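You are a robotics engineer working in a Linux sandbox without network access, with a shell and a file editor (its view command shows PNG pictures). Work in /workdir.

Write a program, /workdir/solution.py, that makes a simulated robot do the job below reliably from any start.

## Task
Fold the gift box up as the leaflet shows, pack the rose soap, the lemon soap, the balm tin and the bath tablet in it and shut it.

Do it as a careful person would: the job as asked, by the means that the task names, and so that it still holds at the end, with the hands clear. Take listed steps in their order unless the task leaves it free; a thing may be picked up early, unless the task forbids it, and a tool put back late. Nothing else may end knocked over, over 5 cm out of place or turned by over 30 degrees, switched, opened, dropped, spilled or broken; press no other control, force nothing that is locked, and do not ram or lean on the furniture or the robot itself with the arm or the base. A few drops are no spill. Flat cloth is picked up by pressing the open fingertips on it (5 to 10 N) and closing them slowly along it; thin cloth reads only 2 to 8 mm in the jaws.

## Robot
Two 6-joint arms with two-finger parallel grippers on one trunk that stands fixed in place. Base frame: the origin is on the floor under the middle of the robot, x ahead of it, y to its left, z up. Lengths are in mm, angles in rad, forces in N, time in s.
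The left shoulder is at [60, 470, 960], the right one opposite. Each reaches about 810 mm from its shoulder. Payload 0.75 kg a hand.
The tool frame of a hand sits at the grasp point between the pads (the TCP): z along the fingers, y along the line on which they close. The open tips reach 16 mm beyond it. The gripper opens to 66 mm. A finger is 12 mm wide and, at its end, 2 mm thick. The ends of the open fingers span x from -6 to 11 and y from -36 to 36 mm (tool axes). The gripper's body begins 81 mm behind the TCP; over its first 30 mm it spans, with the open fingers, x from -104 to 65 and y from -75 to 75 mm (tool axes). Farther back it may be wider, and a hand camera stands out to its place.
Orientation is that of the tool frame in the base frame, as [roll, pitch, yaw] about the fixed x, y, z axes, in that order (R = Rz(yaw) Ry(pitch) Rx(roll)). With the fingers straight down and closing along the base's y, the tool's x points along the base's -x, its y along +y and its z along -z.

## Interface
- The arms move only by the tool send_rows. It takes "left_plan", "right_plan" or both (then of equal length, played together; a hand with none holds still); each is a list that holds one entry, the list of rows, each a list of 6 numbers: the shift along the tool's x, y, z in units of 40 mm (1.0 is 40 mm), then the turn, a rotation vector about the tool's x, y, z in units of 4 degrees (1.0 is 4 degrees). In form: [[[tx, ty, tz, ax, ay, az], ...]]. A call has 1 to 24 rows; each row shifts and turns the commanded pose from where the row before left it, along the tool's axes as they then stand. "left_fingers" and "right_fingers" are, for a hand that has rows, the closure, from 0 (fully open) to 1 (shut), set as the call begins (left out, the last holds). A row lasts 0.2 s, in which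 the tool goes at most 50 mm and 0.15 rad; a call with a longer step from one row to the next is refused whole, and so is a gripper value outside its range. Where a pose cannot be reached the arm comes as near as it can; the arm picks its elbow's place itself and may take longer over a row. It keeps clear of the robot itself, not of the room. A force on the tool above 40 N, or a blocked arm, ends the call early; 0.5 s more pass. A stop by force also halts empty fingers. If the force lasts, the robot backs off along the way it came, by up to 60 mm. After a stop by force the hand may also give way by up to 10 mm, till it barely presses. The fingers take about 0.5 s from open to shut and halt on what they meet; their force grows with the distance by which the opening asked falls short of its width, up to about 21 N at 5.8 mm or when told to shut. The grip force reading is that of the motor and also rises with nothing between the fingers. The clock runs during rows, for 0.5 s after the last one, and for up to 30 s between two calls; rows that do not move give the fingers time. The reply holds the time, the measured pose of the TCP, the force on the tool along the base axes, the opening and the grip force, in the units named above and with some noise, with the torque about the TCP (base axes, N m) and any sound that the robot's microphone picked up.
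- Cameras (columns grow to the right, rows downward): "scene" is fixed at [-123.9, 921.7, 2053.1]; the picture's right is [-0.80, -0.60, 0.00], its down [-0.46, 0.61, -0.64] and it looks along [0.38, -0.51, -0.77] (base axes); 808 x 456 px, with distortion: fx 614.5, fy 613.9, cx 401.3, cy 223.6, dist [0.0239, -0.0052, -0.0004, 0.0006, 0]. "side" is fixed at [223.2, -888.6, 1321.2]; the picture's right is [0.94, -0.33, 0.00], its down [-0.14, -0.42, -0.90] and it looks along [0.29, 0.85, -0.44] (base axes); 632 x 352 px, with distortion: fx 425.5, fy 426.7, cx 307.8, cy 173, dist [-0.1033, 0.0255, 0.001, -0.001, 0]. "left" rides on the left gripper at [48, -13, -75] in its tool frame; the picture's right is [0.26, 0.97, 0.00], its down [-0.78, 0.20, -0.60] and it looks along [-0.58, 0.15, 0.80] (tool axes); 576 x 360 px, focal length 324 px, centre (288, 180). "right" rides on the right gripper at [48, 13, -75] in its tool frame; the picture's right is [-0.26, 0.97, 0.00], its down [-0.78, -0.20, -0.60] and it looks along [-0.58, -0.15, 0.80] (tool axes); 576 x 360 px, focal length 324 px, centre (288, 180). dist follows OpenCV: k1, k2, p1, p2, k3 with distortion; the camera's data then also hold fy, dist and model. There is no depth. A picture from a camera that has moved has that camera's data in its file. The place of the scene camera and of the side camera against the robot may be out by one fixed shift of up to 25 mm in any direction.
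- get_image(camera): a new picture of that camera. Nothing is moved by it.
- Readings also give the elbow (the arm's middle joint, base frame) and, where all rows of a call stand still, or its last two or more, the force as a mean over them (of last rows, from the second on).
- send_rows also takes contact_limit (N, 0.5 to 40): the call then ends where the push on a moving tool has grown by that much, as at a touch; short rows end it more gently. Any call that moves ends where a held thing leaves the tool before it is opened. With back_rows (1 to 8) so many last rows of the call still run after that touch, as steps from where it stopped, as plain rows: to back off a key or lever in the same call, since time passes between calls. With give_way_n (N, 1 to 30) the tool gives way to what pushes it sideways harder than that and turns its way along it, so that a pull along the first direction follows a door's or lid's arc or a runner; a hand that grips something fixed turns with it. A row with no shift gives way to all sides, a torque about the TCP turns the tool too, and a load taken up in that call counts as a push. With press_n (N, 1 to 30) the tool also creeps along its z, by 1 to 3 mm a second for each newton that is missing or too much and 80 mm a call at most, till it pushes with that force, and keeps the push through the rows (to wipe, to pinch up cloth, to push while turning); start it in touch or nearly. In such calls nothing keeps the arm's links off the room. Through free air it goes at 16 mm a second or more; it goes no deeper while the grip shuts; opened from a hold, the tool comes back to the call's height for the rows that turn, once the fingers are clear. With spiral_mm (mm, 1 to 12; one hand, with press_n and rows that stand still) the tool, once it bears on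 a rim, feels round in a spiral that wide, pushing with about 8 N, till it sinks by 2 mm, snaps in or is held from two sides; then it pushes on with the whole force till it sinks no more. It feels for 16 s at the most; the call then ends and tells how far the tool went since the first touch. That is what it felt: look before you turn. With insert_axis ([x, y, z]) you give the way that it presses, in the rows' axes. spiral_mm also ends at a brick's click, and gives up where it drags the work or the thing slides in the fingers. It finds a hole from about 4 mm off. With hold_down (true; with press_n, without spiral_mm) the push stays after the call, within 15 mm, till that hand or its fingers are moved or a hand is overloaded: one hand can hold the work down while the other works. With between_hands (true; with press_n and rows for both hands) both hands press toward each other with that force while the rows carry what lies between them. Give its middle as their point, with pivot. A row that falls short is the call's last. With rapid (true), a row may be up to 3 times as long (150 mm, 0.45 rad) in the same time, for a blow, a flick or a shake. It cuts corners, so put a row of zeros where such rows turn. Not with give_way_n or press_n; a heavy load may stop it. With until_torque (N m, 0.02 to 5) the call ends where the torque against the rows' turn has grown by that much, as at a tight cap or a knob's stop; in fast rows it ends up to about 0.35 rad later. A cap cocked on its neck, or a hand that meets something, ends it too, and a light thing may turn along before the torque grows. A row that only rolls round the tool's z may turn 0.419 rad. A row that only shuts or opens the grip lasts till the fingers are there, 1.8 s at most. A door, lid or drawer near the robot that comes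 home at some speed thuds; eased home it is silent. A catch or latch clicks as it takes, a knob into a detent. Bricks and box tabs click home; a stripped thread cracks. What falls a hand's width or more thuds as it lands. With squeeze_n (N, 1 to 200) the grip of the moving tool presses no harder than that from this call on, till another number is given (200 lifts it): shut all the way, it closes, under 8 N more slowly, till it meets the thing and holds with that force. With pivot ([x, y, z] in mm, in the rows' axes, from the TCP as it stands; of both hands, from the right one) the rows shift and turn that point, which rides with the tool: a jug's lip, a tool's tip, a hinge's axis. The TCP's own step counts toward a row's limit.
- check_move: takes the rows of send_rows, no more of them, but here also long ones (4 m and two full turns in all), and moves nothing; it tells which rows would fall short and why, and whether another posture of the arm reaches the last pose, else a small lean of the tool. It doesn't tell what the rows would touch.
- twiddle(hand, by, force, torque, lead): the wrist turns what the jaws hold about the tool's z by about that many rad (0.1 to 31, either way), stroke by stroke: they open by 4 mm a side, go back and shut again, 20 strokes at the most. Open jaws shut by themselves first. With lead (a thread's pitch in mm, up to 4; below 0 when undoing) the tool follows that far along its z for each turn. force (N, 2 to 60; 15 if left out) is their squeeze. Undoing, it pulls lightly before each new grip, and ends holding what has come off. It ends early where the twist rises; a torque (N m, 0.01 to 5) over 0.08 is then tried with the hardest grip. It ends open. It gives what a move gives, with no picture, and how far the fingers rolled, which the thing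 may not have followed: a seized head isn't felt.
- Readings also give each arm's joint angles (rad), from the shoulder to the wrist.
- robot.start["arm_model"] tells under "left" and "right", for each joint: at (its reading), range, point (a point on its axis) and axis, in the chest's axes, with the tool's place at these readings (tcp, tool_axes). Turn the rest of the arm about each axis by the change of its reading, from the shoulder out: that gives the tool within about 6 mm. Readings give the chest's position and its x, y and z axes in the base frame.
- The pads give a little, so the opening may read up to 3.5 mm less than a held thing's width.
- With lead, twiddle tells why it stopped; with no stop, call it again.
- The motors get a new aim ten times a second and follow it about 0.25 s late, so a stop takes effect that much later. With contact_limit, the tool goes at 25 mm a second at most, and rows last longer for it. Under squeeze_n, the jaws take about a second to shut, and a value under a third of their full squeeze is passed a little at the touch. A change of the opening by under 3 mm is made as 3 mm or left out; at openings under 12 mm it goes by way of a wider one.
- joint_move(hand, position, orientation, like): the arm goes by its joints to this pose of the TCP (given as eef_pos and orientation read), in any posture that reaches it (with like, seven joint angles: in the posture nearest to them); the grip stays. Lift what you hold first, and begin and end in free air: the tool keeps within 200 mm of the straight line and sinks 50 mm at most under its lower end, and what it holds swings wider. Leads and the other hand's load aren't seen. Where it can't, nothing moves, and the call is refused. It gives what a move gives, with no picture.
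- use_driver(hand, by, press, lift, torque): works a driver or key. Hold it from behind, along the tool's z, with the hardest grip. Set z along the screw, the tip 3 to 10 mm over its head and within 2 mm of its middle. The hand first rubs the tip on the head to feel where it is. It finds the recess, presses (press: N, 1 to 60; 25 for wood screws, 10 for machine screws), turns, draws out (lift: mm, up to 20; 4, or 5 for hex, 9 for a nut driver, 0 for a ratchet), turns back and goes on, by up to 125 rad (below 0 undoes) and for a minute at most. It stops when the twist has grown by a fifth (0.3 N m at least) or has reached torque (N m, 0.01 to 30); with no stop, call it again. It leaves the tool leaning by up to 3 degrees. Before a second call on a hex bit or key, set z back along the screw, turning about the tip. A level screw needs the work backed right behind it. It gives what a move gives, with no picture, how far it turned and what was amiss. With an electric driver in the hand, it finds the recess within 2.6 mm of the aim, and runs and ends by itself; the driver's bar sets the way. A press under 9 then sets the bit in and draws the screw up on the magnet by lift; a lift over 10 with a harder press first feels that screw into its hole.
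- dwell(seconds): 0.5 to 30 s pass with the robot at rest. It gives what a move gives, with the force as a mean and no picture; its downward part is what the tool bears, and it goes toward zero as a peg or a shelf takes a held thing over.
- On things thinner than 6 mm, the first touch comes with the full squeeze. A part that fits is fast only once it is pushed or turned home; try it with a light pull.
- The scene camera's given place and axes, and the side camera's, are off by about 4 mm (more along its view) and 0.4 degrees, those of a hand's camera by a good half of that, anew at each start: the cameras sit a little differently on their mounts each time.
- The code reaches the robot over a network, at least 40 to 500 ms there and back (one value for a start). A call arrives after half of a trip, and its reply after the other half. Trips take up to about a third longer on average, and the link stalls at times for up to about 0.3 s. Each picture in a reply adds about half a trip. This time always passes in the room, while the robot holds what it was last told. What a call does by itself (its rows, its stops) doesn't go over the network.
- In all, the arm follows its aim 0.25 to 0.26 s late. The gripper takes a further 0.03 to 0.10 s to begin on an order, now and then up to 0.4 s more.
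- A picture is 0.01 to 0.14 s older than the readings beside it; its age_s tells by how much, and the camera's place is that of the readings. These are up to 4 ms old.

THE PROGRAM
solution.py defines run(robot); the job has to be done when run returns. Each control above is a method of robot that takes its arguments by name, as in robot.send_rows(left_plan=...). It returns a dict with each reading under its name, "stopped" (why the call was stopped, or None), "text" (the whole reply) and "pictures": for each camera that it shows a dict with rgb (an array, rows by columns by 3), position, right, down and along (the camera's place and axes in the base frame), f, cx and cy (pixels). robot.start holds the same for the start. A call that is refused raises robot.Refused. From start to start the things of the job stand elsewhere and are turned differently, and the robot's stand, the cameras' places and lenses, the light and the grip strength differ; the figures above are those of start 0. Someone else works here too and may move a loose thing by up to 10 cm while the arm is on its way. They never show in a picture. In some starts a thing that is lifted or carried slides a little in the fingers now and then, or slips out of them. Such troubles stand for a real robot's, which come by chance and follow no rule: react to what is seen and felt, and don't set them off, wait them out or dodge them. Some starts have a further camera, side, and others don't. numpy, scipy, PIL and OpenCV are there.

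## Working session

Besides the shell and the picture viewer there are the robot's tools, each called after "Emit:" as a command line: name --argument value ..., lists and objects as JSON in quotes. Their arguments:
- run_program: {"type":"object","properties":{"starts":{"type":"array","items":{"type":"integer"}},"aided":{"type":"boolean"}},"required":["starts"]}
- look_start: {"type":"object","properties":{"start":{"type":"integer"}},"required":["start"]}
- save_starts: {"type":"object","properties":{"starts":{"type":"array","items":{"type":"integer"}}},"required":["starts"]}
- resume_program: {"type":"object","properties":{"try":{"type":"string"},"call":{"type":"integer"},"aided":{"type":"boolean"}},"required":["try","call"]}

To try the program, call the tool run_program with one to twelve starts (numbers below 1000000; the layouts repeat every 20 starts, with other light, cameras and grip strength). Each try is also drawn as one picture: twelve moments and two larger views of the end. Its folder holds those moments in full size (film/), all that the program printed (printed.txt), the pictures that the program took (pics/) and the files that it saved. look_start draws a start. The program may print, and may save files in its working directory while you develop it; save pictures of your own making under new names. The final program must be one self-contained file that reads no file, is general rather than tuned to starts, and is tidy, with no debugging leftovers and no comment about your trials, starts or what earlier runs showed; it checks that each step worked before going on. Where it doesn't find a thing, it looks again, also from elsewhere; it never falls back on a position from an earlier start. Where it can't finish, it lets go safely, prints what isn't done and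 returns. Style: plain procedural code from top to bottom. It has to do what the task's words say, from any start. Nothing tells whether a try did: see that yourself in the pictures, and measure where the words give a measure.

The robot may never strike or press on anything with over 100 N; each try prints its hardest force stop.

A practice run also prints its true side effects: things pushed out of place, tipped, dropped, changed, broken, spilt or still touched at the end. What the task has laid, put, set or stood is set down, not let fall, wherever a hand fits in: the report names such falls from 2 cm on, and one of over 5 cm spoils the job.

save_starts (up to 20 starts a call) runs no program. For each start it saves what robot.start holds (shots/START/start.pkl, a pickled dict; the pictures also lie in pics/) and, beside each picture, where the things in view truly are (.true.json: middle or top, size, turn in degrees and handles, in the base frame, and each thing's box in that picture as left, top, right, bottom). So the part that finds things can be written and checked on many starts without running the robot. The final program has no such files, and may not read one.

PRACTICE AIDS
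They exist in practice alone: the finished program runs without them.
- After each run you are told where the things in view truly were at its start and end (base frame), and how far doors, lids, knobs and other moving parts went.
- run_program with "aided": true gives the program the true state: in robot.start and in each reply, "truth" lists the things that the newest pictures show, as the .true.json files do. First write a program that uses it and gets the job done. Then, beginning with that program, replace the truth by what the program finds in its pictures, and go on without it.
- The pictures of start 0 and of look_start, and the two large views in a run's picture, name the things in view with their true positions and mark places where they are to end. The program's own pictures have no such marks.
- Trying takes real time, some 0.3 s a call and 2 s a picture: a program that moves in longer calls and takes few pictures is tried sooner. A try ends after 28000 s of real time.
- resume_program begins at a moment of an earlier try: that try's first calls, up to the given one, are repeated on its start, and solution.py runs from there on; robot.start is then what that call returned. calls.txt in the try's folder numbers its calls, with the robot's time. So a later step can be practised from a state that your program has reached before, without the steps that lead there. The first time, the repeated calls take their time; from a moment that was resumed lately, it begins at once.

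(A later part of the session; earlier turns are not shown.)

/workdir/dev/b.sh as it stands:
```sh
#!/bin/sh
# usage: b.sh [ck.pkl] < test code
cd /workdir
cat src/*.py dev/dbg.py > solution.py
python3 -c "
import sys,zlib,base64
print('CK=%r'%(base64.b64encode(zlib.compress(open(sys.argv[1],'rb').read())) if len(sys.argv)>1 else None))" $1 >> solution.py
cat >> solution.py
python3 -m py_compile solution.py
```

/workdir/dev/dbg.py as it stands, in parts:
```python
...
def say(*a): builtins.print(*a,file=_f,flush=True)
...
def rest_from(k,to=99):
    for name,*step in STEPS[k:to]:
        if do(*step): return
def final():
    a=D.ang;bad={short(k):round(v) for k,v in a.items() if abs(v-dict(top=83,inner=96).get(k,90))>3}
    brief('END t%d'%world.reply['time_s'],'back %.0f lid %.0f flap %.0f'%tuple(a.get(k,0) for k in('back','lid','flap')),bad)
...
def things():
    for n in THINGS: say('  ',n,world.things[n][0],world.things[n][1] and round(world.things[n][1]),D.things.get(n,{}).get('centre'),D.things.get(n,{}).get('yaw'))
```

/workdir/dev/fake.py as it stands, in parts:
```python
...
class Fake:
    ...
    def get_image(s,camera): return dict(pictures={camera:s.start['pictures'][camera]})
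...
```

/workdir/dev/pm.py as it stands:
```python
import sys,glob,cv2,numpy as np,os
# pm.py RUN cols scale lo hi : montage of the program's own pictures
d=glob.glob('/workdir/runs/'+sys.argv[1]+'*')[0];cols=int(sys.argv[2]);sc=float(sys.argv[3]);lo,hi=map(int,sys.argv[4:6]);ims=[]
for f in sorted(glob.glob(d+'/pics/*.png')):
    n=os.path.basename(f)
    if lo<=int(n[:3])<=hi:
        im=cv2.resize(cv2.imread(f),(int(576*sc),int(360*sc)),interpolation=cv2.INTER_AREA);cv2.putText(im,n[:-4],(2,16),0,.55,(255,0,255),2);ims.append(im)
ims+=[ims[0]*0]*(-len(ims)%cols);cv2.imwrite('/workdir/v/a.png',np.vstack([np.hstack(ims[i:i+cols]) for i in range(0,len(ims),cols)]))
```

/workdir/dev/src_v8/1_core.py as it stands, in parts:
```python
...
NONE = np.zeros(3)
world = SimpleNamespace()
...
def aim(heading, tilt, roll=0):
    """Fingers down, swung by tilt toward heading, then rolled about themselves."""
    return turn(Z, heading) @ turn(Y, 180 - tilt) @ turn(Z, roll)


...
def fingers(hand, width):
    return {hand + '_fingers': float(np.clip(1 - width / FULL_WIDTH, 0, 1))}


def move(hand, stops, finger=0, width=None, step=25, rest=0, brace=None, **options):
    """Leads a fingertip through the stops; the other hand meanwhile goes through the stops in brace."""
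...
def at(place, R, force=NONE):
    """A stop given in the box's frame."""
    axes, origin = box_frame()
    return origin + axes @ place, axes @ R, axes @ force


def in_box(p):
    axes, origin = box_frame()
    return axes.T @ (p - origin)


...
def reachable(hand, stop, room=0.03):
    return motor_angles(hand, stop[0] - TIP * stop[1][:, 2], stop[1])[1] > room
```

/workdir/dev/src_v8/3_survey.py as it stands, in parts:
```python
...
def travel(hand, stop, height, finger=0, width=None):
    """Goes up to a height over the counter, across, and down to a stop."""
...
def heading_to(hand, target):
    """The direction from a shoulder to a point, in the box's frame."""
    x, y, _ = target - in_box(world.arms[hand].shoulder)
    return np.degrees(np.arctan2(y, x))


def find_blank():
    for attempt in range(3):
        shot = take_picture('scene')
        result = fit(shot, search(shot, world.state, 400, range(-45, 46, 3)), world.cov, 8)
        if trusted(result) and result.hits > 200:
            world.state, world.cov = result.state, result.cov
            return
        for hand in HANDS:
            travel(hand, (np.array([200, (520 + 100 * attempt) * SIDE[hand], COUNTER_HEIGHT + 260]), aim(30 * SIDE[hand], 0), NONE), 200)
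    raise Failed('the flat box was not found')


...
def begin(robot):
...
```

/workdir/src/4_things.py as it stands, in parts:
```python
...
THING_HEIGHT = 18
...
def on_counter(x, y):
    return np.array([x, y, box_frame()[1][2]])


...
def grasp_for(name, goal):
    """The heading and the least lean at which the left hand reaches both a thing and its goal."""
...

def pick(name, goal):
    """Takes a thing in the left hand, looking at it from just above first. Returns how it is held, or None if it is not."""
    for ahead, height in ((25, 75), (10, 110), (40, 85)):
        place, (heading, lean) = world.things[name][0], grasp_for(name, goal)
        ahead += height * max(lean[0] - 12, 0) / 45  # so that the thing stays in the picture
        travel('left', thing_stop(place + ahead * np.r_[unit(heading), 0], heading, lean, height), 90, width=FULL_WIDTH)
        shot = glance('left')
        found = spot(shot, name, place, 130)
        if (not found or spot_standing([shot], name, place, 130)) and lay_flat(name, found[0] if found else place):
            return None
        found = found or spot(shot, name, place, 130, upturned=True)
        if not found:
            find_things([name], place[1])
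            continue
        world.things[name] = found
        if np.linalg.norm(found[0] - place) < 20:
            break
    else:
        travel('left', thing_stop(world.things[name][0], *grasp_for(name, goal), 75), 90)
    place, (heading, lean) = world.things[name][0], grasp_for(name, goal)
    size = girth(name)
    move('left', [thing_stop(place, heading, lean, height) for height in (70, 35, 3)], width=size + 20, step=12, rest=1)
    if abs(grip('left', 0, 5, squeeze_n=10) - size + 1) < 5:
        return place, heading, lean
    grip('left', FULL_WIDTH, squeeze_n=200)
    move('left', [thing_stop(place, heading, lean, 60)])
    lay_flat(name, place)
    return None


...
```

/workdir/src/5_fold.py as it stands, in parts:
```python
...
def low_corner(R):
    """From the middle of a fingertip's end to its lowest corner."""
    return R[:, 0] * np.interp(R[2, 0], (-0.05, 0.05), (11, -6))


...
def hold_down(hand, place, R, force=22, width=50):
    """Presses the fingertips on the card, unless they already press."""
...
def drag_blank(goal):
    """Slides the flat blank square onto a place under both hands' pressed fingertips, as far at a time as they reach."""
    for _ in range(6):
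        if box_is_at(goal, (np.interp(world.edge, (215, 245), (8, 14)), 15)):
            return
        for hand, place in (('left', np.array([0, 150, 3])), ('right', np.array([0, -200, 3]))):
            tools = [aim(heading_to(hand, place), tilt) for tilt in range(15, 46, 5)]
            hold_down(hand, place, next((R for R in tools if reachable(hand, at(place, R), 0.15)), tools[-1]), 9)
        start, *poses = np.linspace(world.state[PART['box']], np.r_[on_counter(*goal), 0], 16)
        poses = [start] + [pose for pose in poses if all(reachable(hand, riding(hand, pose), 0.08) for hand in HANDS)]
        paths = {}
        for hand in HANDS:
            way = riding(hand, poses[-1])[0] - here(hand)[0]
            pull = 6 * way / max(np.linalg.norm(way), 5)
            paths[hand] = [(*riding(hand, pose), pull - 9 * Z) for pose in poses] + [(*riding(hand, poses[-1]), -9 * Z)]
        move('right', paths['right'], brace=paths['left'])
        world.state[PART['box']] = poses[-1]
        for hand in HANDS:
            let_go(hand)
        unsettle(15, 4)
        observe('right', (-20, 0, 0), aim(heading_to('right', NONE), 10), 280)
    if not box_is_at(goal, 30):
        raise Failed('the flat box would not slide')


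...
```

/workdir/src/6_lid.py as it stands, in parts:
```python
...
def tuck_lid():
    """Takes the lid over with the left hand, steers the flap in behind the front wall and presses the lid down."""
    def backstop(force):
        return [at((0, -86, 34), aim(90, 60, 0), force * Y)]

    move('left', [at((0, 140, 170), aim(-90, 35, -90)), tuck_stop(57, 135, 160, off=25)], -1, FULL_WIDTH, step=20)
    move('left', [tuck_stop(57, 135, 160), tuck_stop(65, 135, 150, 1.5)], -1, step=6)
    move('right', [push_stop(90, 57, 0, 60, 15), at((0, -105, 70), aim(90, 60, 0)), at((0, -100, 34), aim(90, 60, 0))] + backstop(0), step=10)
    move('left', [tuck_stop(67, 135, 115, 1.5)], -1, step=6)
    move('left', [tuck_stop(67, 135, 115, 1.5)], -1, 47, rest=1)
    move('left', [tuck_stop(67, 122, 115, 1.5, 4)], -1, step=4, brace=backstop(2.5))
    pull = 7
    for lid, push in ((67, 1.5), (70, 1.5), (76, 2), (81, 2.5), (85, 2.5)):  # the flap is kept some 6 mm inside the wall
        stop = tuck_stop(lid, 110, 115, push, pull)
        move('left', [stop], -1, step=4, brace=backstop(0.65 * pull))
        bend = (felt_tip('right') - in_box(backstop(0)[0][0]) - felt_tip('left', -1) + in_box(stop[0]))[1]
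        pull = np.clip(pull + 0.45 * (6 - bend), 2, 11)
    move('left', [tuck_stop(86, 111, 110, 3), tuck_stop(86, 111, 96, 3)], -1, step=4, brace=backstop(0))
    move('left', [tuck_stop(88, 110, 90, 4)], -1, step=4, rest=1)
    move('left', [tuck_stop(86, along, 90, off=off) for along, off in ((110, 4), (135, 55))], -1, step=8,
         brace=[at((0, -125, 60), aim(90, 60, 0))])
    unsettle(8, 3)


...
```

View /workdir/v/a.png

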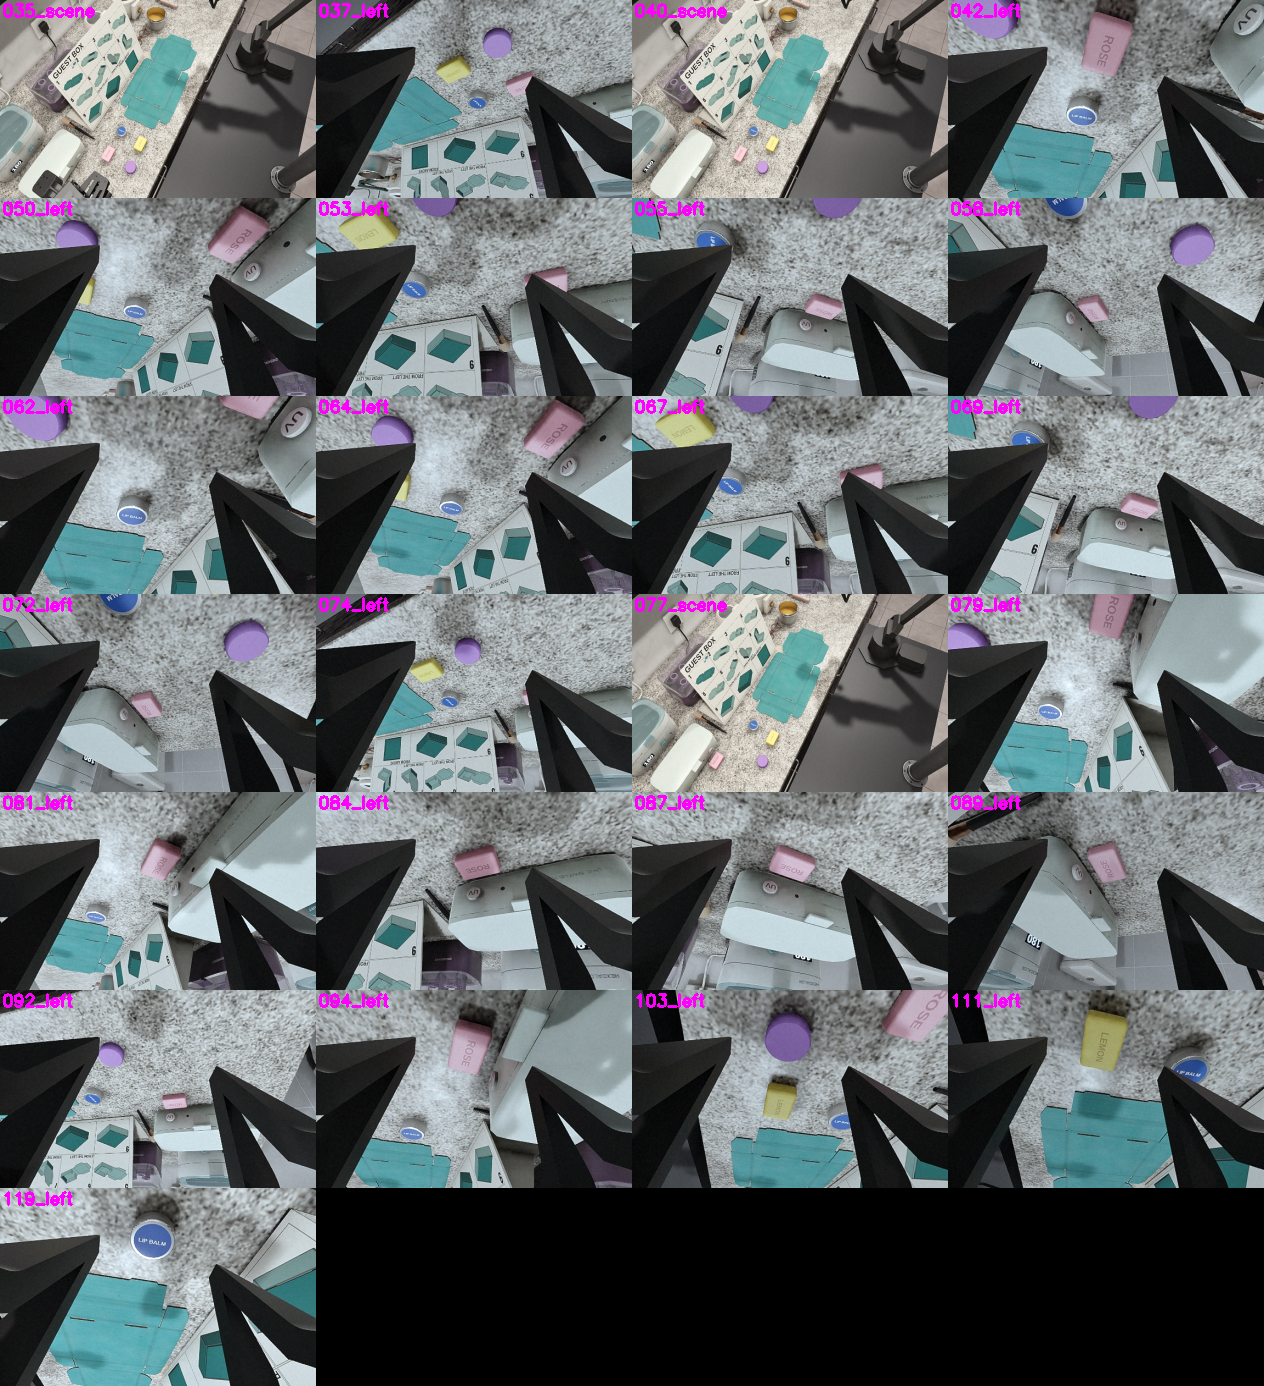

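```bash
cd /workdir && python3 dev/pm.py 147_start146 4 0.55 411 460 && cp v/a.png v/b.png && ls runs/147_start147/pics | grep png | head -34 | tr '\n' ' '; sed -n 76,100p runs/147_start147/calls.txt | tr '\n' ';'; python3 dev/pm.py 147_start147 4 0.55 80 135; python3 -c "
import cv2,numpy as np
a,b=cv2.imread('v/b.png'),cv2.imread('v/a.png');cv2.imwrite('v/a.png',np.vstack([a,b]))"
```

```text
000_left.png 000_right.png 000_scene.png 000_side.png 003_scene.png 006_left.png 011_left.png 015_left.png 018_left.png 022_right.png 026_right.png 030_right.png 033_right.png 035_scene.png 037_left.png 040_left.png 049_left.png 059_left.png 068_left.png 090_right.png 104_right.png 110_right.png 124_scene.png 135_right.png 141_right.png 153_right.png 155_right.png 173_right.png 180_right.png 187_right.png 200_right.png 202_right.png 215_right.png 226_right.png 76 173.0 s send_rows;77 176.1 s send_rows;78 178.3 s send_rows;79 178.4 s get_image;80 181.4 s send_rows;81 185.7 s send_rows;82 188.2 s send_rows;83 192.6 s send_rows;84 192.8 s get_image;85 195.5 s send_rows;86 201.0 s send_rows;87 204.1 s send_rows;88 205.0 s joint_move;89 205.8 s joint_move;90 206.8 s send_rows;91 209.2 s send_rows;92 213.6 s send_rows;93 214.5 s send_rows;94 216.8 s send_rows;95 221.7 s send_rows;96 221.9 s get_image;97 225.5 s send_rows;98 227.5 s send_rows;99 230.4 s send_rows;100 232.6 s send_rows;
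```

View /workdir/v/a.png

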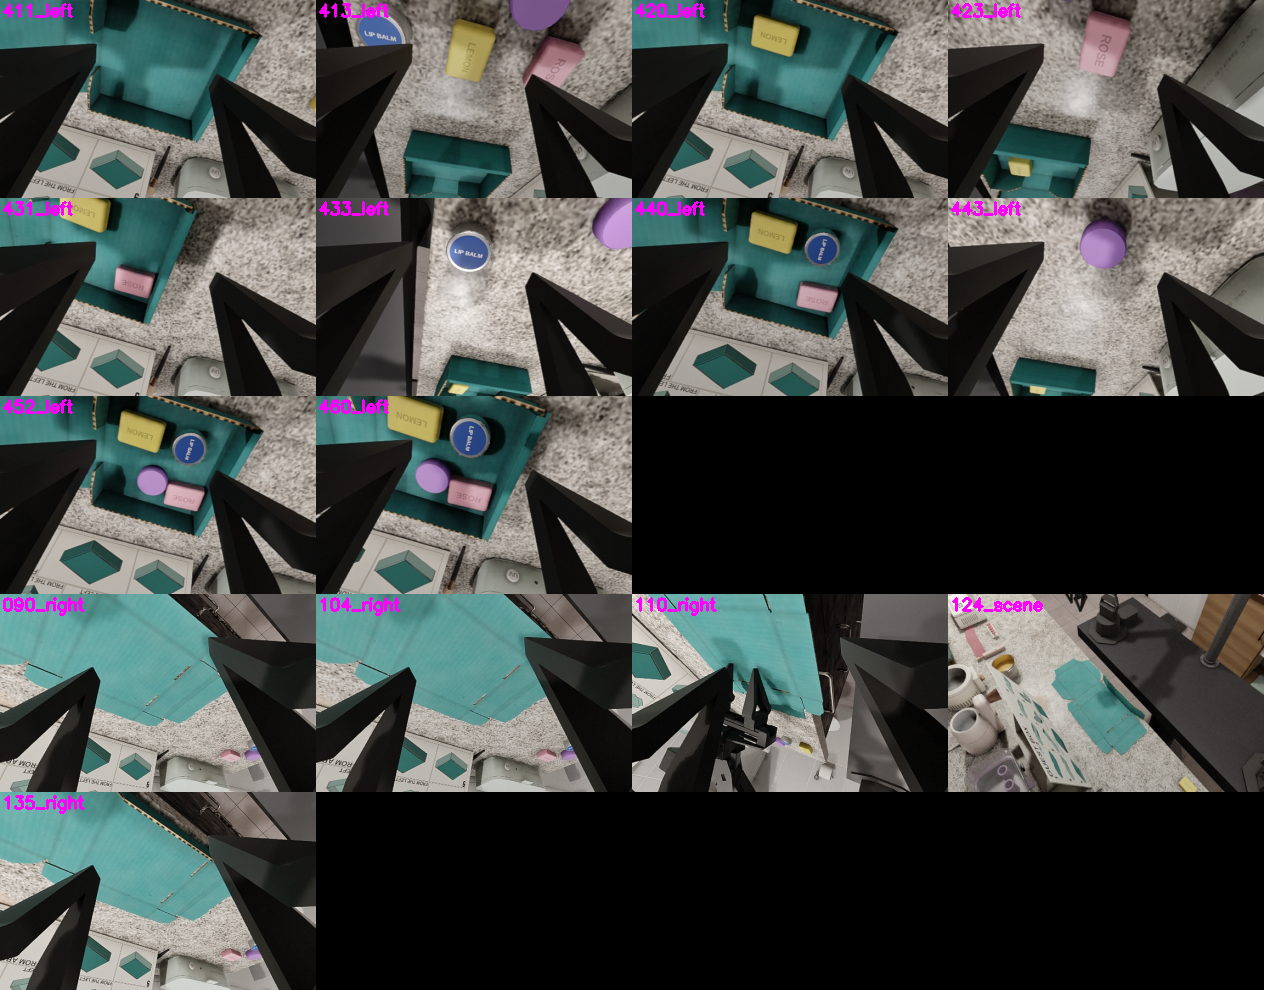

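```bash
cd /workdir && python3 - <<'E'
def rep(p,a,b):
    s=open(p).read();assert s.count(a)==1,a;open(p,'w').write(s.replace(a,b))
p='src/4_things.py'
rep(p,'''def pick(name, goal):''','''def draw_nearer(name):
    """Slides a thing under the pressed fingertips away from what stands at the back, to make room for the open fingers."""
    place, heading = world.things[name]
    goal = on_counter(world.edge + 190, place[1])
    R = stretched_tool('left', in_box(place) + 45 * Z, 25)

    def stop(point, height, force=NONE):
        return at(in_box(point) + height * Z - low_corner(R), R, force)

    travel('left', stop(place, 45), 100, width=14)
    move('left', [stop(place, THING_HEIGHT + 3), stop(place, THING_HEIGHT, -9 * Z)], step=6, rest=1)
    move('left', [stop(goal, THING_HEIGHT, -9 * Z - 4 * X), stop(goal, THING_HEIGHT), stop(goal, 50)], step=8)
    world.things[name] = goal, heading


def pick(name, goal):''')
rep(p,'''        place, (heading, lean) = world.things[name][0], grasp_for(name, goal)
        ahead +=''','''        if world.things[name][0][0] > world.edge + 222:
            draw_nearer(name)
        place, (heading, lean) = world.things[name][0], grasp_for(name, goal)
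        ahead +=''')
rep('src/3_survey.py','''def find_blank():''','''def stretched_tool(hand, place, least):
    """The orientation, leaning toward the shoulder no more than it must, in which a hand reaches a point of the box's frame."""
    tools = [aim(heading_to(hand, place), tilt) for tilt in range(least, 46, 5)]
    return next((R for R in tools if reachable(hand, at(place, R), 0.15)), tools[-1])


def find_blank():''')
rep('src/5_fold.py','''            tools = [aim(heading_to(hand, place), tilt) for tilt in range(15, 46, 5)]
            hold_down(hand, place, next((R for R in tools if reachable(hand, at(place, R), 0.15)), tools[-1]), 9)
''','''            hold_down(hand, place, stretched_tool(hand, place, 15), 9)
''')
rep('src/6_lid.py','''aim(90, 60, 0))] + backstop(0), step=10)''','''aim(90, 60, 0))] + backstop(0),
         step=10)''')
E
sh dev/b.sh <<'E'
_dn=draw_nearer
def draw_nearer(n):
    say('-- draw',n,world.things[n],D.things.get(n,{}).get('centre'));_dn(n);world.robot.get_image(camera='scene');world.robot.get_image(camera='left')
    say('   ->',world.things[n],[D.things.get(n,{}).get(k) for k in('centre','yaw','tilt')],D.things.get('UV steriliser',{}).get('centre'),world.reply['left_wrist_force'])
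def test(robot):
    begin(robot);D.tries=1;rest_from(0,2);things();final()
E
```

```text
(no output)
```

Emit:
run_program --starts '[143,135]' --aided true

```text
start 143: the program ran to its end; ended at 127 s after 60 calls; force stops 0; side effects: none; picture: runs/148_start143/film.png
truly, at the start (base frame, mm): gift box middle [382.0, -101.0, 839.0], turned -176.0 degrees; rose soap middle [408.0, 237.0, 847.0], turned -88.0 degrees; gift box inside top [382.0, -103.0, 841.0], turned -176.0 degrees; lemon soap middle [317.0, 146.0, 847.0], turned -88.0 degrees; balm tin middle [408.0, 141.0, 847.0], turned 4.0 degrees; bath tablet middle [307.0, 236.0, 847.0], turned -11.0 degrees; gift box right front ear middle [277.0, -2.0, 839.0], turned to -0.0 degrees (shut 90.0, open 0.0); gift box right side middle [284.0, -107.0, 839.0], turned to 0.0 degrees (shut 90.0, open 0.0); UV steriliser lid middle [549.0, 370.0, 905.0], turned to -0.0 degrees (shut 0.0, open 105.0); UV steriliser start button middle [494.0, 300.0, 868.0], slid to -0.0 (shut 0.0, open 2.0); gift box front wall middle [375.0, 2.0, 839.0], turned to -0.0 degrees (shut 90.0, open 0.0); gift box wall top middle [374.0, 27.0, 839.0], turned to 0.0 degrees (shut 90.0, open 0.0); gift box inner wall middle [372.0, 52.0, 839.0], turned to 0.0 degrees (shut 90.0, open 0.0); UV steriliser middle [550.0, 370.0, 868.0], turned -90.0 degrees; gift box right back ear middle [292.0, -210.0, 839.0], turned to 0.0 degrees (shut 90.0, open 0.0); gift box left front ear middle [473.0, 11.0, 839.0], turned to -0.0 degrees (shut 90.0, open 0.0)
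truly, at the end (base frame, mm): gift box middle [382.0, -101.0, 839.0], turned -176.0 degrees; rose soap middle [403.0, 289.0, 847.0], turned -90.0 degrees; gift box inside top [382.0, -103.0, 841.0], turned -176.0 degrees; lemon soap middle [324.0, 287.0, 847.0], turned -89.0 degrees; balm tin middle [250.0, 289.0, 847.0], turned 5.0 degrees; bath tablet middle [364.0, 343.0, 847.0], turned -10.0 degrees; gift box right lid wing middle [308.0, -310.0, 839.0], turned to 0.0 degrees (shut 90.0, open 0.0); gift box lid flap middle [402.0, -395.0, 839.0], turned to 0.0 degrees (shut 90.0, open 0.0); gift box lid middle [396.0, -302.0, 839.0], turned to 0.0 degrees (shut 90.0, open 0.0); wax pot's bail middle [525.0, -430.0, 899.0], turned to -0.0 degrees (shut 0.0, open 180.0); gift box right back ear middle [292.0, -210.0, 839.0], turned to 0.0 degrees (shut 90.0, open 0.0); UV steriliser lid middle [549.0, 370.0, 905.0], turned to -0.0 degrees (shut 0.0, open 105.0); UV steriliser start button middle [494.0, 300.0, 868.0], slid to -0.0 (shut 0.0, open 2.0); gift box left lid wing middle [484.0, -298.0, 839.0], turned to 0.0 degrees (shut 90.0, open 0.0); gift box back wall middle [389.0, -204.0, 839.0], turned to -0.0 degrees (shut 90.0, open 0.0); UV steriliser middle [550.0, 370.0, 868.0], turned -90.0 degrees
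truly, parts that move: gift box right front ear turns from 90 (shut) to 0 (open) degrees: -0 at the start, -0 to -0 on the way, -0 at the end; gift box right side turns from 90 (shut) to 0 (open) degrees: 0 at the start, 0 to 0 on the way, 0 at the end; UV steriliser lid turns from 0 (shut) to 105 (open) degrees: -0 at the start, -0 to -0 on the way, -0 at the end; UV steriliser start button slides from 0 (shut) to 2 (open) mm: -0 at the start, -0 to -0 on the way, -0 at the end; gift box front wall turns from 90 (shut) to 0 (open) degrees: -0 at the start, -0 to -0 on the way, -0 at the end; gift box wall top turns from 90 (shut) to 0 (open) degrees: 0 at the start, 0 to 0 on the way, 0 at the end; gift box inner wall turns from 90 (shut) to 0 (open) degrees: 0 at the start, 0 to 0 on the way, 0 at the end; gift box right back ear turns from 90 (shut) to 0 (open) degrees: 0 at the start, 0 to 0 on the way, 0 at the end

start 135: the program ran to its end; ended at 129 s after 57 calls; force stops 0; side effects: none; picture: runs/148_start135/film.png
truly, at the start (base frame, mm): gift box middle [483.0, -256.0, 839.0], turned 173.0 degrees; rose soap middle [501.0, 58.0, 847.0], turned -84.0 degrees; gift box inside top [483.0, -258.0, 841.0], turned 173.0 degrees; lemon soap middle [409.0, -14.0, 847.0], turned -92.0 degrees; balm tin middle [491.0, -19.0, 847.0], turned -10.0 degrees; bath tablet middle [410.0, 87.0, 847.0], turned -19.0 degrees; gift box right side middle [385.0, -245.0, 839.0], turned to 0.0 degrees (shut 90.0, open 0.0); gift box right back ear middle [373.0, -347.0, 839.0], turned to 0.0 degrees (shut 90.0, open 0.0); gift box right front ear middle [398.0, -140.0, 839.0], turned to -0.0 degrees (shut 90.0, open 0.0); gift box back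 wall middle [471.0, -359.0, 839.0], turned to -0.0 degrees (shut 90.0, open 0.0); gift box front wall middle [495.0, -154.0, 839.0], turned to -0.0 degrees (shut 90.0, open 0.0); gift box right lid wing middle [371.0, -449.0, 839.0], turned to 0.0 degrees (shut 90.0, open 0.0); gift box wall top middle [498.0, -129.0, 839.0], turned to 0.0 degrees (shut 90.0, open 0.0); gift box lid middle [459.0, -456.0, 839.0], turned to 0.0 degrees (shut 90.0, open 0.0); gift box inner wall middle [501.0, -105.0, 839.0], turned to 0.0 degrees (shut 90.0, open 0.0); gift box left side middle [580.0, -268.0, 839.0], turned to 0.0 degrees (shut 90.0, open 0.0)
truly, at the end (base frame, mm): gift box middle [483.0, -256.0, 839.0], turned 173.0 degrees; rose soap middle [465.0, 345.0, 847.0], turned -91.0 degrees; gift box inside top [483.0, -258.0, 841.0], turned 173.0 degrees; lemon soap middle [426.0, 288.0, 847.0], turned -91.0 degrees; balm tin middle [350.0, 291.0, 847.0], turned -28.0 degrees; bath tablet middle [507.0, 292.0, 847.0], turned -19.0 degrees; gift box right lid wing middle [371.0, -449.0, 839.0], turned to 0.0 degrees (shut 90.0, open 0.0); gift box right back ear middle [373.0, -347.0, 839.0], turned to 0.0 degrees (shut 90.0, open 0.0); gift box lid middle [459.0, -456.0, 839.0], turned to 0.0 degrees (shut 90.0, open 0.0); gift box back wall middle [471.0, -359.0, 839.0], turned to -0.0 degrees (shut 90.0, open 0.0); gift box lid flap middle [448.0, -549.0, 839.0], turned to 0.0 degrees (shut 90.0, open 0.0); gift box right side middle [385.0, -245.0, 839.0], turned to 0.0 degrees (shut 90.0, open 0.0); gift box left lid wing middle [546.0, -470.0, 839.0], turned to 0.0 degrees (shut 90.0, open 0.0); gift box left back ear middle [568.0, -370.0, 839.0], turned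 to 0.0 degrees (shut 90.0, open 0.0); gift box right front ear middle [398.0, -140.0, 839.0], turned to -0.0 degrees (shut 90.0, open 0.0); wax pot's bail middle [625.0, -580.0, 899.0], turned to -0.0 degrees (shut 0.0, open 180.0)
truly, parts that move: gift box right side turns from 90 (shut) to 0 (open) degrees: 0 at the start, 0 to 0 on the way, 0 at the end; gift box right back ear turns from 90 (shut) to 0 (open) degrees: 0 at the start, 0 to 0 on the way, 0 at the end; gift box right front ear turns from 90 (shut) to 0 (open) degrees: -0 at the start, -0 to -0 on the way, -0 at the end; gift box back wall turns from 90 (shut) to 0 (open) degrees: -0 at the start, -0 to -0 on the way, -0 at the end; gift box front wall turns from 90 (shut) to 0 (open) degrees: -0 at the start, -0 to -0 on the way, -0 at the end; gift box right lid wing turns from 90 (shut) to 0 (open) degrees: 0 at the start, 0 to 0 on the way, 0 at the end; gift box wall top turns from 90 (shut) to 0 (open) degrees: 0 at the start, 0 to 0 on the way, 0 at the end; gift box lid turns from 90 (shut) to 0 (open) degrees: 0 at the start, 0 to 0 on the way, 0 at the end
```

```bash
cd /workdir && for s in 143 135; do echo == $s; sed -n '/checkpoint 1 /,$p' runs/148_start$s/out.txt | cut -c1-170; done
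```

```text
== 143
== checkpoint 1 call 31
-- pick rose soap
34 l[49 334 5] e[-1 -2 0] o56
35 grip l 0->35.5
37 grip l 52->51.5
-- pick bath tablet
41 l[-52 340 5] e[-1 -2 2] o62
42 grip l 0->40.0
44 grip l 56->56.0
-- pick lemon soap
48 l[-48 250 5] e[0 -1 0] o56
49 grip l 0->35.5
51 grip l 52->51.5
-- pick balm tin
55 l[44 237 5] e[-1 -2 0] o62
56 grip l 0->39.7
58 grip l 56->55.7
## 1@60:pppp
== checkpoint 2 call 60
   rose soap [403.7 290.  837. ] 90 [403.0, 289.0, 847.0] -90.0
   lemon soap [323.7 290.  837. ] 90 [324.0, 287.0, 847.0] -89.0
   balm tin [248.7 290.  837. ] None [250.0, 289.0, 847.0] 5.0
   bath tablet [363.7 345.  837. ] None [364.0, 343.0, 847.0] -10.0
## END t127 back 0 lid 0 flap 0 {}
== 135
== checkpoint 1 call 28
-- pick bath tablet
31 l[-112 331 5] e[0 -2 0] o62
32 grip l 0->41.0
34 grip l 57->56.5
-- pick rose soap
38 l[-20 315 5] e[0 -1 0] o56
39 grip l 0->35.5
41 grip l 52->51.0
-- pick lemon soap
45 l[-103 233 5] e[0 0 0] o56
46 grip l 0->35.5
48 grip l 52->50.0
-- pick balm tin
52 l[-18 232 7] e[-1 0 0] o62
53 grip l 0->39.5
55 grip l 56->55.2
## 1@57:pppp
== checkpoint 2 call 57
   rose soap [457.6 345.  836. ] 90 [465.0, 345.0, 847.0] -91.0
   lemon soap [417.6 290.  836. ] 90 [426.0, 288.0, 847.0] -91.0
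   balm tin [342.6 290.  836. ] None [350.0, 291.0, 847.0] -28.0
   bath tablet [497.6 290.  836. ] None [507.0, 292.0, 847.0] -19.0
## END t128 back 0 lid 0 flap 0 {}
```

```bash
cd /workdir && grep get_image runs/147_start143/calls.txt | sed -n 10,18p | tr '\n' ';'; cat > dev/t_draw.py <<'E'
_dn=draw_nearer
def draw_nearer(n):
    say('-- draw',n,world.things[n],D.things.get(n,{}).get('centre'));_dn(n);world.robot.get_image(camera='scene');world.robot.get_image(camera='left')
    say('   ->',world.things[n],[D.things.get(n,{}).get(k) for k in('centre','yaw','tilt')],D.things.get('UV steriliser',{}).get('centre'),world.reply['left_wrist_force'])
E
(echo "NAME='rose soap';FOLDED=0"; cat dev/t_lay.py dev/t_draw.py) | sh dev/b.sh runs/148_start143/ck_1.pkl
```

```text
27 57.7 s get_image;29 60.3 s get_image;31 66.2 s get_image;33 70.8 s get_image;39 83.5 s get_image;41 87.6 s get_image;43 91.7 s get_image;45 95.0 s get_image;48 103.1 s get_image;
```

Emit:
resume_program --try "147_start143" --call 39 --aided true

```text
start 143: the program ran to its end; ended at 147 s after 33 calls; force stops 0; side effects: none; picture: runs/149_start143/film.png
truly, at the start (base frame, mm): gift box middle [382.0, -101.0, 839.0], turned -176.0 degrees; rose soap middle [408.0, 237.0, 847.0], turned -88.0 degrees; gift box inside top [382.0, -103.0, 841.0], turned -176.0 degrees; lemon soap middle [317.0, 146.0, 847.0], turned -88.0 degrees; balm tin middle [408.0, 141.0, 847.0], turned 4.0 degrees; bath tablet middle [307.0, 236.0, 847.0], turned -11.0 degrees; gift box right front ear middle [277.0, -2.0, 839.0], turned to -0.0 degrees (shut 90.0, open 0.0); gift box right side middle [284.0, -107.0, 839.0], turned to 0.0 degrees (shut 90.0, open 0.0); UV steriliser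 lid middle [549.0, 370.0, 905.0], turned to -0.0 degrees (shut 0.0, open 105.0); UV steriliser start button middle [494.0, 300.0, 868.0], slid to -0.0 (shut 0.0, open 2.0); gift box front wall middle [375.0, 2.0, 839.0], turned to -0.0 degrees (shut 90.0, open 0.0); gift box wall top middle [374.0, 27.0, 839.0], turned to 0.0 degrees (shut 90.0, open 0.0); gift box inner wall middle [372.0, 52.0, 839.0], turned to 0.0 degrees (shut 90.0, open 0.0); UV steriliser middle [550.0, 370.0, 868.0], turned -90.0 degrees; gift box right back ear middle [292.0, -210.0, 839.0], turned to 0.0 degrees (shut 90.0, open 0.0); gift box left front ear middle [473.0, 11.0, 839.0], turned to -0.0 degrees (shut 90.0, open 0.0)
truly, at the end (base frame, mm): gift box middle [382.0, -101.0, 839.0], turned -176.0 degrees; rose soap middle [461.0, 316.0, 847.0], turned -90.0 degrees; gift box inside top [382.0, -103.0, 841.0], turned -176.0 degrees; lemon soap middle [364.0, 342.0, 847.0], turned -90.0 degrees; balm tin middle [324.0, 290.0, 847.0], turned 5.0 degrees; bath tablet middle [404.0, 288.0, 847.0], turned -10.0 degrees; gift box right lid wing middle [308.0, -310.0, 839.0], turned to 0.0 degrees (shut 90.0, open 0.0); gift box lid flap middle [402.0, -395.0, 839.0], turned to 0.0 degrees (shut 90.0, open 0.0); gift box lid middle [396.0, -302.0, 839.0], turned to 0.0 degrees (shut 90.0, open 0.0); wax pot's bail middle [525.0, -430.0, 899.0], turned to -0.0 degrees (shut 0.0, open 180.0); gift box right back ear middle [292.0, -210.0, 839.0], turned to 0.0 degrees (shut 90.0, open 0.0); UV steriliser start button middle [494.0, 300.0, 868.0], slid to -0.0 (shut 0.0, open 2.0); UV steriliser lid middle [549.0, 370.0, 905.0], turned to -0.0 degrees (shut 0.0, open 105.0); gift box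 left lid wing middle [484.0, -298.0, 839.0], turned to 0.0 degrees (shut 90.0, open 0.0); gift box back wall middle [389.0, -204.0, 839.0], turned to -0.0 degrees (shut 90.0, open 0.0); UV steriliser middle [550.0, 370.0, 868.0], turned -90.0 degrees
truly, parts that move: gift box right front ear turns from 90 (shut) to 0 (open) degrees: -0 at the start, -0 to -0 on the way, -0 at the end; gift box right side turns from 90 (shut) to 0 (open) degrees: 0 at the start, 0 to 0 on the way, 0 at the end; UV steriliser lid turns from 0 (shut) to 105 (open) degrees: -0 at the start, -0 to -0 on the way, -0 at the end; UV steriliser start button slides from 0 (shut) to 2 (open) mm: -0 at the start, -0 to -0 on the way, -0 at the end; gift box front wall turns from 90 (shut) to 0 (open) degrees: -0 at the start, -0 to -0 on the way, -0 at the end; gift box wall top turns from 90 (shut) to 0 (open) degrees: 0 at the start, 0 to 0 on the way, 0 at the end; gift box inner wall turns from 90 (shut) to 0 (open) degrees: 0 at the start, 0 to 0 on the way, 0 at the end; gift box right back ear turns from 90 (shut) to 0 (open) degrees: 0 at the start, 0 to 0 on the way, 0 at the end
```

```bash
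cd /workdir && sed -n '6,26p' runs/149_start143/out.txt | cut -c1-190; (echo "NAME='rose soap';FOLDED=0"; cat dev/t_lay.py dev/t_draw.py) | sh dev/b.sh runs/148_start135/ck_1.pkl
```

```text
-- find_things 200
   rose soap [458.7 319.  837. ] 90 [461.0, 316.0, 847.0] -90.0
   lemon soap [317. 146. 837.] -88 [317.0, 146.0, 847.0] -88.0
   balm tin [408. 141. 837.] None [408.0, 141.0, 847.0] 4.0
   bath tablet [307. 236. 837.] None [307.0, 236.0, 847.0] -11.0
-- pick bath tablet
   standing? 1 bath tablet None [307.0, 236.0, 847.0]
45 l[-53 343 5] e[1 -1 0] o62
46 grip l 0->40.0
48 grip l 56->56.3
-- pick lemon soap
   standing? 1 lemon soap None [317.0, 146.0, 847.0]
52 l[-49 253 5] e[0 -1 0] o56
53 grip l 0->35.5
55 grip l 52->51.5
-- pick balm tin
   standing? 1 balm tin None [408.0, 141.0, 847.0]
59 l[41 240 5] e[0 -1 1] o62
60 grip l 0->39.7
62 grip l 56->55.7
## 1@64:ppp
```

Emit:
resume_program --try "142_start135" --call 57 --aided true

```text
start 135: the program ran to its end; ended at 211 s after 45 calls; force stops 0; side effects: none; picture: runs/150_start135/film.png
truly, at the start (base frame, mm): gift box middle [483.0, -256.0, 839.0], turned 173.0 degrees; rose soap middle [501.0, 58.0, 847.0], turned -84.0 degrees; gift box inside top [483.0, -258.0, 841.0], turned 173.0 degrees; lemon soap middle [409.0, -14.0, 847.0], turned -92.0 degrees; balm tin middle [491.0, -19.0, 847.0], turned -10.0 degrees; bath tablet middle [410.0, 87.0, 847.0], turned -19.0 degrees; gift box right side middle [385.0, -245.0, 839.0], turned to 0.0 degrees (shut 90.0, open 0.0); gift box right back ear middle [373.0, -347.0, 839.0], turned to 0.0 degrees (shut 90.0, open 0.0); gift box right front ear middle [398.0, -140.0, 839.0], turned to -0.0 degrees (shut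 90.0, open 0.0); gift box back wall middle [471.0, -359.0, 839.0], turned to -0.0 degrees (shut 90.0, open 0.0); gift box front wall middle [495.0, -154.0, 839.0], turned to -0.0 degrees (shut 90.0, open 0.0); gift box right lid wing middle [371.0, -449.0, 839.0], turned to 0.0 degrees (shut 90.0, open 0.0); gift box wall top middle [498.0, -129.0, 839.0], turned to 0.0 degrees (shut 90.0, open 0.0); gift box lid middle [459.0, -456.0, 839.0], turned to 0.0 degrees (shut 90.0, open 0.0); gift box inner wall middle [501.0, -105.0, 839.0], turned to 0.0 degrees (shut 90.0, open 0.0); gift box left side middle [580.0, -268.0, 839.0], turned to 0.0 degrees (shut 90.0, open 0.0)
truly, at the end (base frame, mm): gift box middle [483.0, -256.0, 839.0], turned 173.0 degrees; rose soap middle [464.0, 348.0, 847.0], turned -91.0 degrees; gift box inside top [483.0, -258.0, 841.0], turned 173.0 degrees; lemon soap middle [426.0, 288.0, 847.0], turned -90.0 degrees; balm tin middle [351.0, 291.0, 847.0], turned -29.0 degrees; bath tablet middle [506.0, 289.0, 847.0], turned -18.0 degrees; gift box right lid wing middle [371.0, -449.0, 839.0], turned to 0.0 degrees (shut 90.0, open 0.0); gift box right back ear middle [373.0, -347.0, 839.0], turned to 0.0 degrees (shut 90.0, open 0.0); gift box lid middle [459.0, -456.0, 839.0], turned to 0.0 degrees (shut 90.0, open 0.0); gift box back wall middle [471.0, -359.0, 839.0], turned to -0.0 degrees (shut 90.0, open 0.0); gift box lid flap middle [448.0, -549.0, 839.0], turned to 0.0 degrees (shut 90.0, open 0.0); gift box right side middle [385.0, -245.0, 839.0], turned to 0.0 degrees (shut 90.0, open 0.0); gift box left lid wing middle [546.0, -470.0, 839.0], turned to 0.0 degrees (shut 90.0, open 0.0); gift box left back ear middle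 [568.0, -370.0, 839.0], turned to 0.0 degrees (shut 90.0, open 0.0); gift box right front ear middle [398.0, -140.0, 839.0], turned to -0.0 degrees (shut 90.0, open 0.0); wax pot's bail middle [625.0, -580.0, 899.0], turned to -0.0 degrees (shut 0.0, open 180.0)
truly, parts that move: gift box right side turns from 90 (shut) to 0 (open) degrees: 0 at the start, 0 to 0 on the way, 0 at the end; gift box right back ear turns from 90 (shut) to 0 (open) degrees: 0 at the start, 0 to 0 on the way, 0 at the end; gift box right front ear turns from 90 (shut) to 0 (open) degrees: -0 at the start, -0 to -0 on the way, -0 at the end; gift box back wall turns from 90 (shut) to 0 (open) degrees: -0 at the start, -0 to -0 on the way, -0 at the end; gift box front wall turns from 90 (shut) to 0 (open) degrees: -0 at the start, -0 to -0 on the way, -0 at the end; gift box right lid wing turns from 90 (shut) to 0 (open) degrees: 0 at the start, 0 to 0 on the way, 0 at the end; gift box wall top turns from 90 (shut) to 0 (open) degrees: 0 at the start, 0 to 0 on the way, 0 at the end; gift box lid turns from 90 (shut) to 0 (open) degrees: 0 at the start, 0 to 0 on the way, 0 at the end
```

```bash
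cd /workdir && sed -n '6,26p' runs/150_start135/out.txt | cut -c1-190
```

```text
-- find_things 200
   rose soap [555.6  46.  836. ] 90 [560.0, 47.0, 847.0] -93.0
   lemon soap [409. -14. 836.] -92 [409.0, -14.0, 847.0] -92.0
   balm tin [483.6 -19.1 836. ] None [491.0, -19.0, 847.0] -10.0
   bath tablet [506. 289. 836.] None [506.0, 289.0, 847.0] -18.0
-- pick rose soap
-- draw rose soap (array([555.6,  46. , 836. ]), 90.0) [560.0, 47.0, 847.0]
39 l[44 303 23] e[0 1 1] o14
40 l[-24 295 55] e[-1 -3 1] o14
   -> (array([487.6,  46. , 836. ]), 90.0) [[489.0, 44.0, 847.0], -93.0, 0] [650.0, 220.0, 868.0] [-0.4, -0.2, -3.0]
   standing? 1 rose soap None [489.0, 44.0, 847.0]
45 l[-40 294 6] e[-2 0 -1] o56
46 grip l 0->35.5
48 grip l 52->50.0
-- pick lemon soap
   standing? 1 lemon soap None [409.0, -14.0, 847.0]
52 l[-113 234 5] e[0 -1 0] o56
53 grip l 0->35.5
55 grip l 52->51.0
-- pick balm tin
   standing? 1 balm tin (array([484.8, -23.3, 836. ]), 120) [491.0, -19.0, 847.0]
```

```bash
cd /workdir && (echo "NAME='rose soap';FOLDED=0"; sed "s/    rest_from.*/    shift_thing('rose soap',(on_counter(world.edge+200,330),90),27);world.edge-=50;draw_nearer('balm tin');world.edge-=100;draw_nearer('bath tablet') if 0 else 0;world.edge+=40;draw_nearer('bath tablet') if 0 else 0;things();final()/" dev/t_lay.py; cat dev/t_draw.py) | sed "s/world.edge-=100;draw_nearer('bath tablet') if 0 else 0;world.edge+=40;draw_nearer('bath tablet') if 0 else 0/world.edge-=85;draw_nearer('bath tablet')/" | sh dev/b.sh runs/148_start143/ck_1.pkl; grep -n "shift_thing('rose" solution.py
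```

```text
1926:    shift_thing('rose soap',(on_counter(world.edge+200,330),90),27);world.edge-=50;draw_nearer('balm tin');world.edge-=85;draw_nearer('bath tablet');things();final()
```

Emit:
resume_program --try "147_start143" --call 39 --aided true

```text
start 143: the program ran to its end; ended at 142 s after 33 calls; force stops 0; side effects: none; picture: runs/151_start143/film.png
truly, at the start (base frame, mm): gift box middle [382.0, -101.0, 839.0], turned -176.0 degrees; rose soap middle [408.0, 237.0, 847.0], turned -88.0 degrees; gift box inside top [382.0, -103.0, 841.0], turned -176.0 degrees; lemon soap middle [317.0, 146.0, 847.0], turned -88.0 degrees; balm tin middle [408.0, 141.0, 847.0], turned 4.0 degrees; bath tablet middle [307.0, 236.0, 847.0], turned -11.0 degrees; gift box right front ear middle [277.0, -2.0, 839.0], turned to -0.0 degrees (shut 90.0, open 0.0); gift box right side middle [284.0, -107.0, 839.0], turned to 0.0 degrees (shut 90.0, open 0.0); UV steriliser lid middle [549.0, 370.0, 905.0], turned to -0.0 degrees (shut 0.0, open 105.0); UV steriliser start button middle [494.0, 300.0, 868.0], slid to -0.0 (shut 0.0, open 2.0); gift box front wall middle [375.0, 2.0, 839.0], turned to -0.0 degrees (shut 90.0, open 0.0); gift box wall top middle [374.0, 27.0, 839.0], turned to 0.0 degrees (shut 90.0, open 0.0); gift box inner wall middle [372.0, 52.0, 839.0], turned to 0.0 degrees (shut 90.0, open 0.0); UV steriliser middle [550.0, 370.0, 868.0], turned -90.0 degrees; gift box right back ear middle [292.0, -210.0, 839.0], turned to 0.0 degrees (shut 90.0, open 0.0); gift box left front ear middle [473.0, 11.0, 839.0], turned to -0.0 degrees (shut 90.0, open 0.0)
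truly, at the end (base frame, mm): gift box middle [382.0, -101.0, 839.0], turned -176.0 degrees; rose soap middle [405.0, 328.0, 847.0], turned -90.0 degrees; gift box inside top [382.0, -103.0, 841.0], turned -176.0 degrees; lemon soap middle [304.0, 147.0, 847.0], turned -96.0 degrees; balm tin middle [342.0, 139.0, 847.0], turned 4.0 degrees; bath tablet middle [258.0, 233.0, 847.0], turned -12.0 degrees; gift box inner wall middle [372.0, 52.0, 839.0], turned to 0.0 degrees (shut 90.0, open 0.0); gift box wall top middle [374.0, 27.0, 839.0], turned to 0.0 degrees (shut 90.0, open 0.0); gift box right front ear middle [277.0, -2.0, 839.0], turned to -0.0 degrees (shut 90.0, open 0.0); UV steriliser start button middle [494.0, 300.0, 868.0], slid to -0.0 (shut 0.0, open 2.0); make-up drawer middle [400.0, 227.0, 703.0], slid to 0.0 (shut 0.0, open 360.0); gift box front wall middle [375.0, 2.0, 839.0], turned to -0.0 degrees (shut 90.0, open 0.0); gift box right lid wing middle [308.0, -310.0, 839.0], turned to 0.0 degrees (shut 90.0, open 0.0); gift box lid flap middle [402.0, -395.0, 839.0], turned to 0.0 degrees (shut 90.0, open 0.0); gift box lid middle [396.0, -302.0, 839.0], turned to 0.0 degrees (shut 90.0, open 0.0); gift box left front ear middle [473.0, 11.0, 839.0], turned to -0.0 degrees (shut 90.0, open 0.0)
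truly, parts that move: gift box right front ear turns from 90 (shut) to 0 (open) degrees: -0 at the start, -0 to -0 on the way, -0 at the end; gift box right side turns from 90 (shut) to 0 (open) degrees: 0 at the start, 0 to 0 on the way, 0 at the end; UV steriliser lid turns from 0 (shut) to 105 (open) degrees: -0 at the start, -0 to -0 on the way, -0 at the end; UV steriliser start button slides from 0 (shut) to 2 (open) mm: -0 at the start, -0 to -0 on the way, -0 at the end; gift box front wall turns from 90 (shut) to 0 (open) degrees: -0 at the start, -0 to -0 on the way, -0 at the end; gift box wall top turns from 90 (shut) to 0 (open) degrees: 0 at the start, 0 to 0 on the way, 0 at the end; gift box inner wall turns from 90 (shut) to 0 (open) degrees: 0 at the start, 0 to 0 on the way, 0 at the end; gift box right back ear turns from 90 (shut) to 0 (open) degrees: 0 at the start, 0 to 0 on the way, 0 at the end
```

```bash
cd /workdir && sed -n '11,40p' runs/151_start143/out.txt | cut -c1-190
```

```text
-- pick rose soap
-- draw rose soap (array([458.7, 319. , 837. ]), 90.0) [461.0, 316.0, 847.0]
44 l[115 409 23] e[-1 2 -2] o14
45 l[50 414 55] e[0 -3 1] o14
   -> (array([393.7, 319. , 837. ]), 90.0) [[394.0, 315.0, 847.0], -91.0, 0] [550.0, 370.0, 868.0] [0.5, -1.0, -2.7]
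   standing? 1 rose soap None [394.0, 315.0, 847.0]
50 l[39 416 5] e[-2 -2 -1] o55
51 grip l 0->35.5
53 grip l 52->51.5
-- draw balm tin (array([408., 141., 837.]), None) [408.0, 141.0, 847.0]
56 l[50 232 23] e[-3 1 -2] o14
57 l[-15 237 55] e[-2 -4 1] o14
   -> (array([343.7, 141. , 837. ]), None) [[342.0, 139.0, 847.0], 4.0, 0] [550.0, 370.0, 868.0] [-0.6, -1.1, -1.9]
-- draw bath tablet (array([307., 236., 837.]), None) [307.0, 236.0, 847.0]
61 l[-45 334 23] e[-1 3 -2] o14
62 l[-93 337 55] e[-1 -2 0] o14
   -> (array([258.7, 236. , 837. ]), None) [[258.0, 233.0, 847.0], -12.0, 0] [550.0, 370.0, 868.0] [-1.0, -0.7, -2.2]
   rose soap [403.7 330.  837. ] 90 [405.0, 328.0, 847.0] -90.0
   lemon soap [317. 146. 837.] -88 [304.0, 147.0, 847.0] -96.0
   balm tin [343.7 141.  837. ] None [342.0, 139.0, 847.0] 4.0
   bath tablet [258.7 236.  837. ] None [258.0, 233.0, 847.0] -12.0
## END t141 back 0 lid 0 flap 0 {}
```

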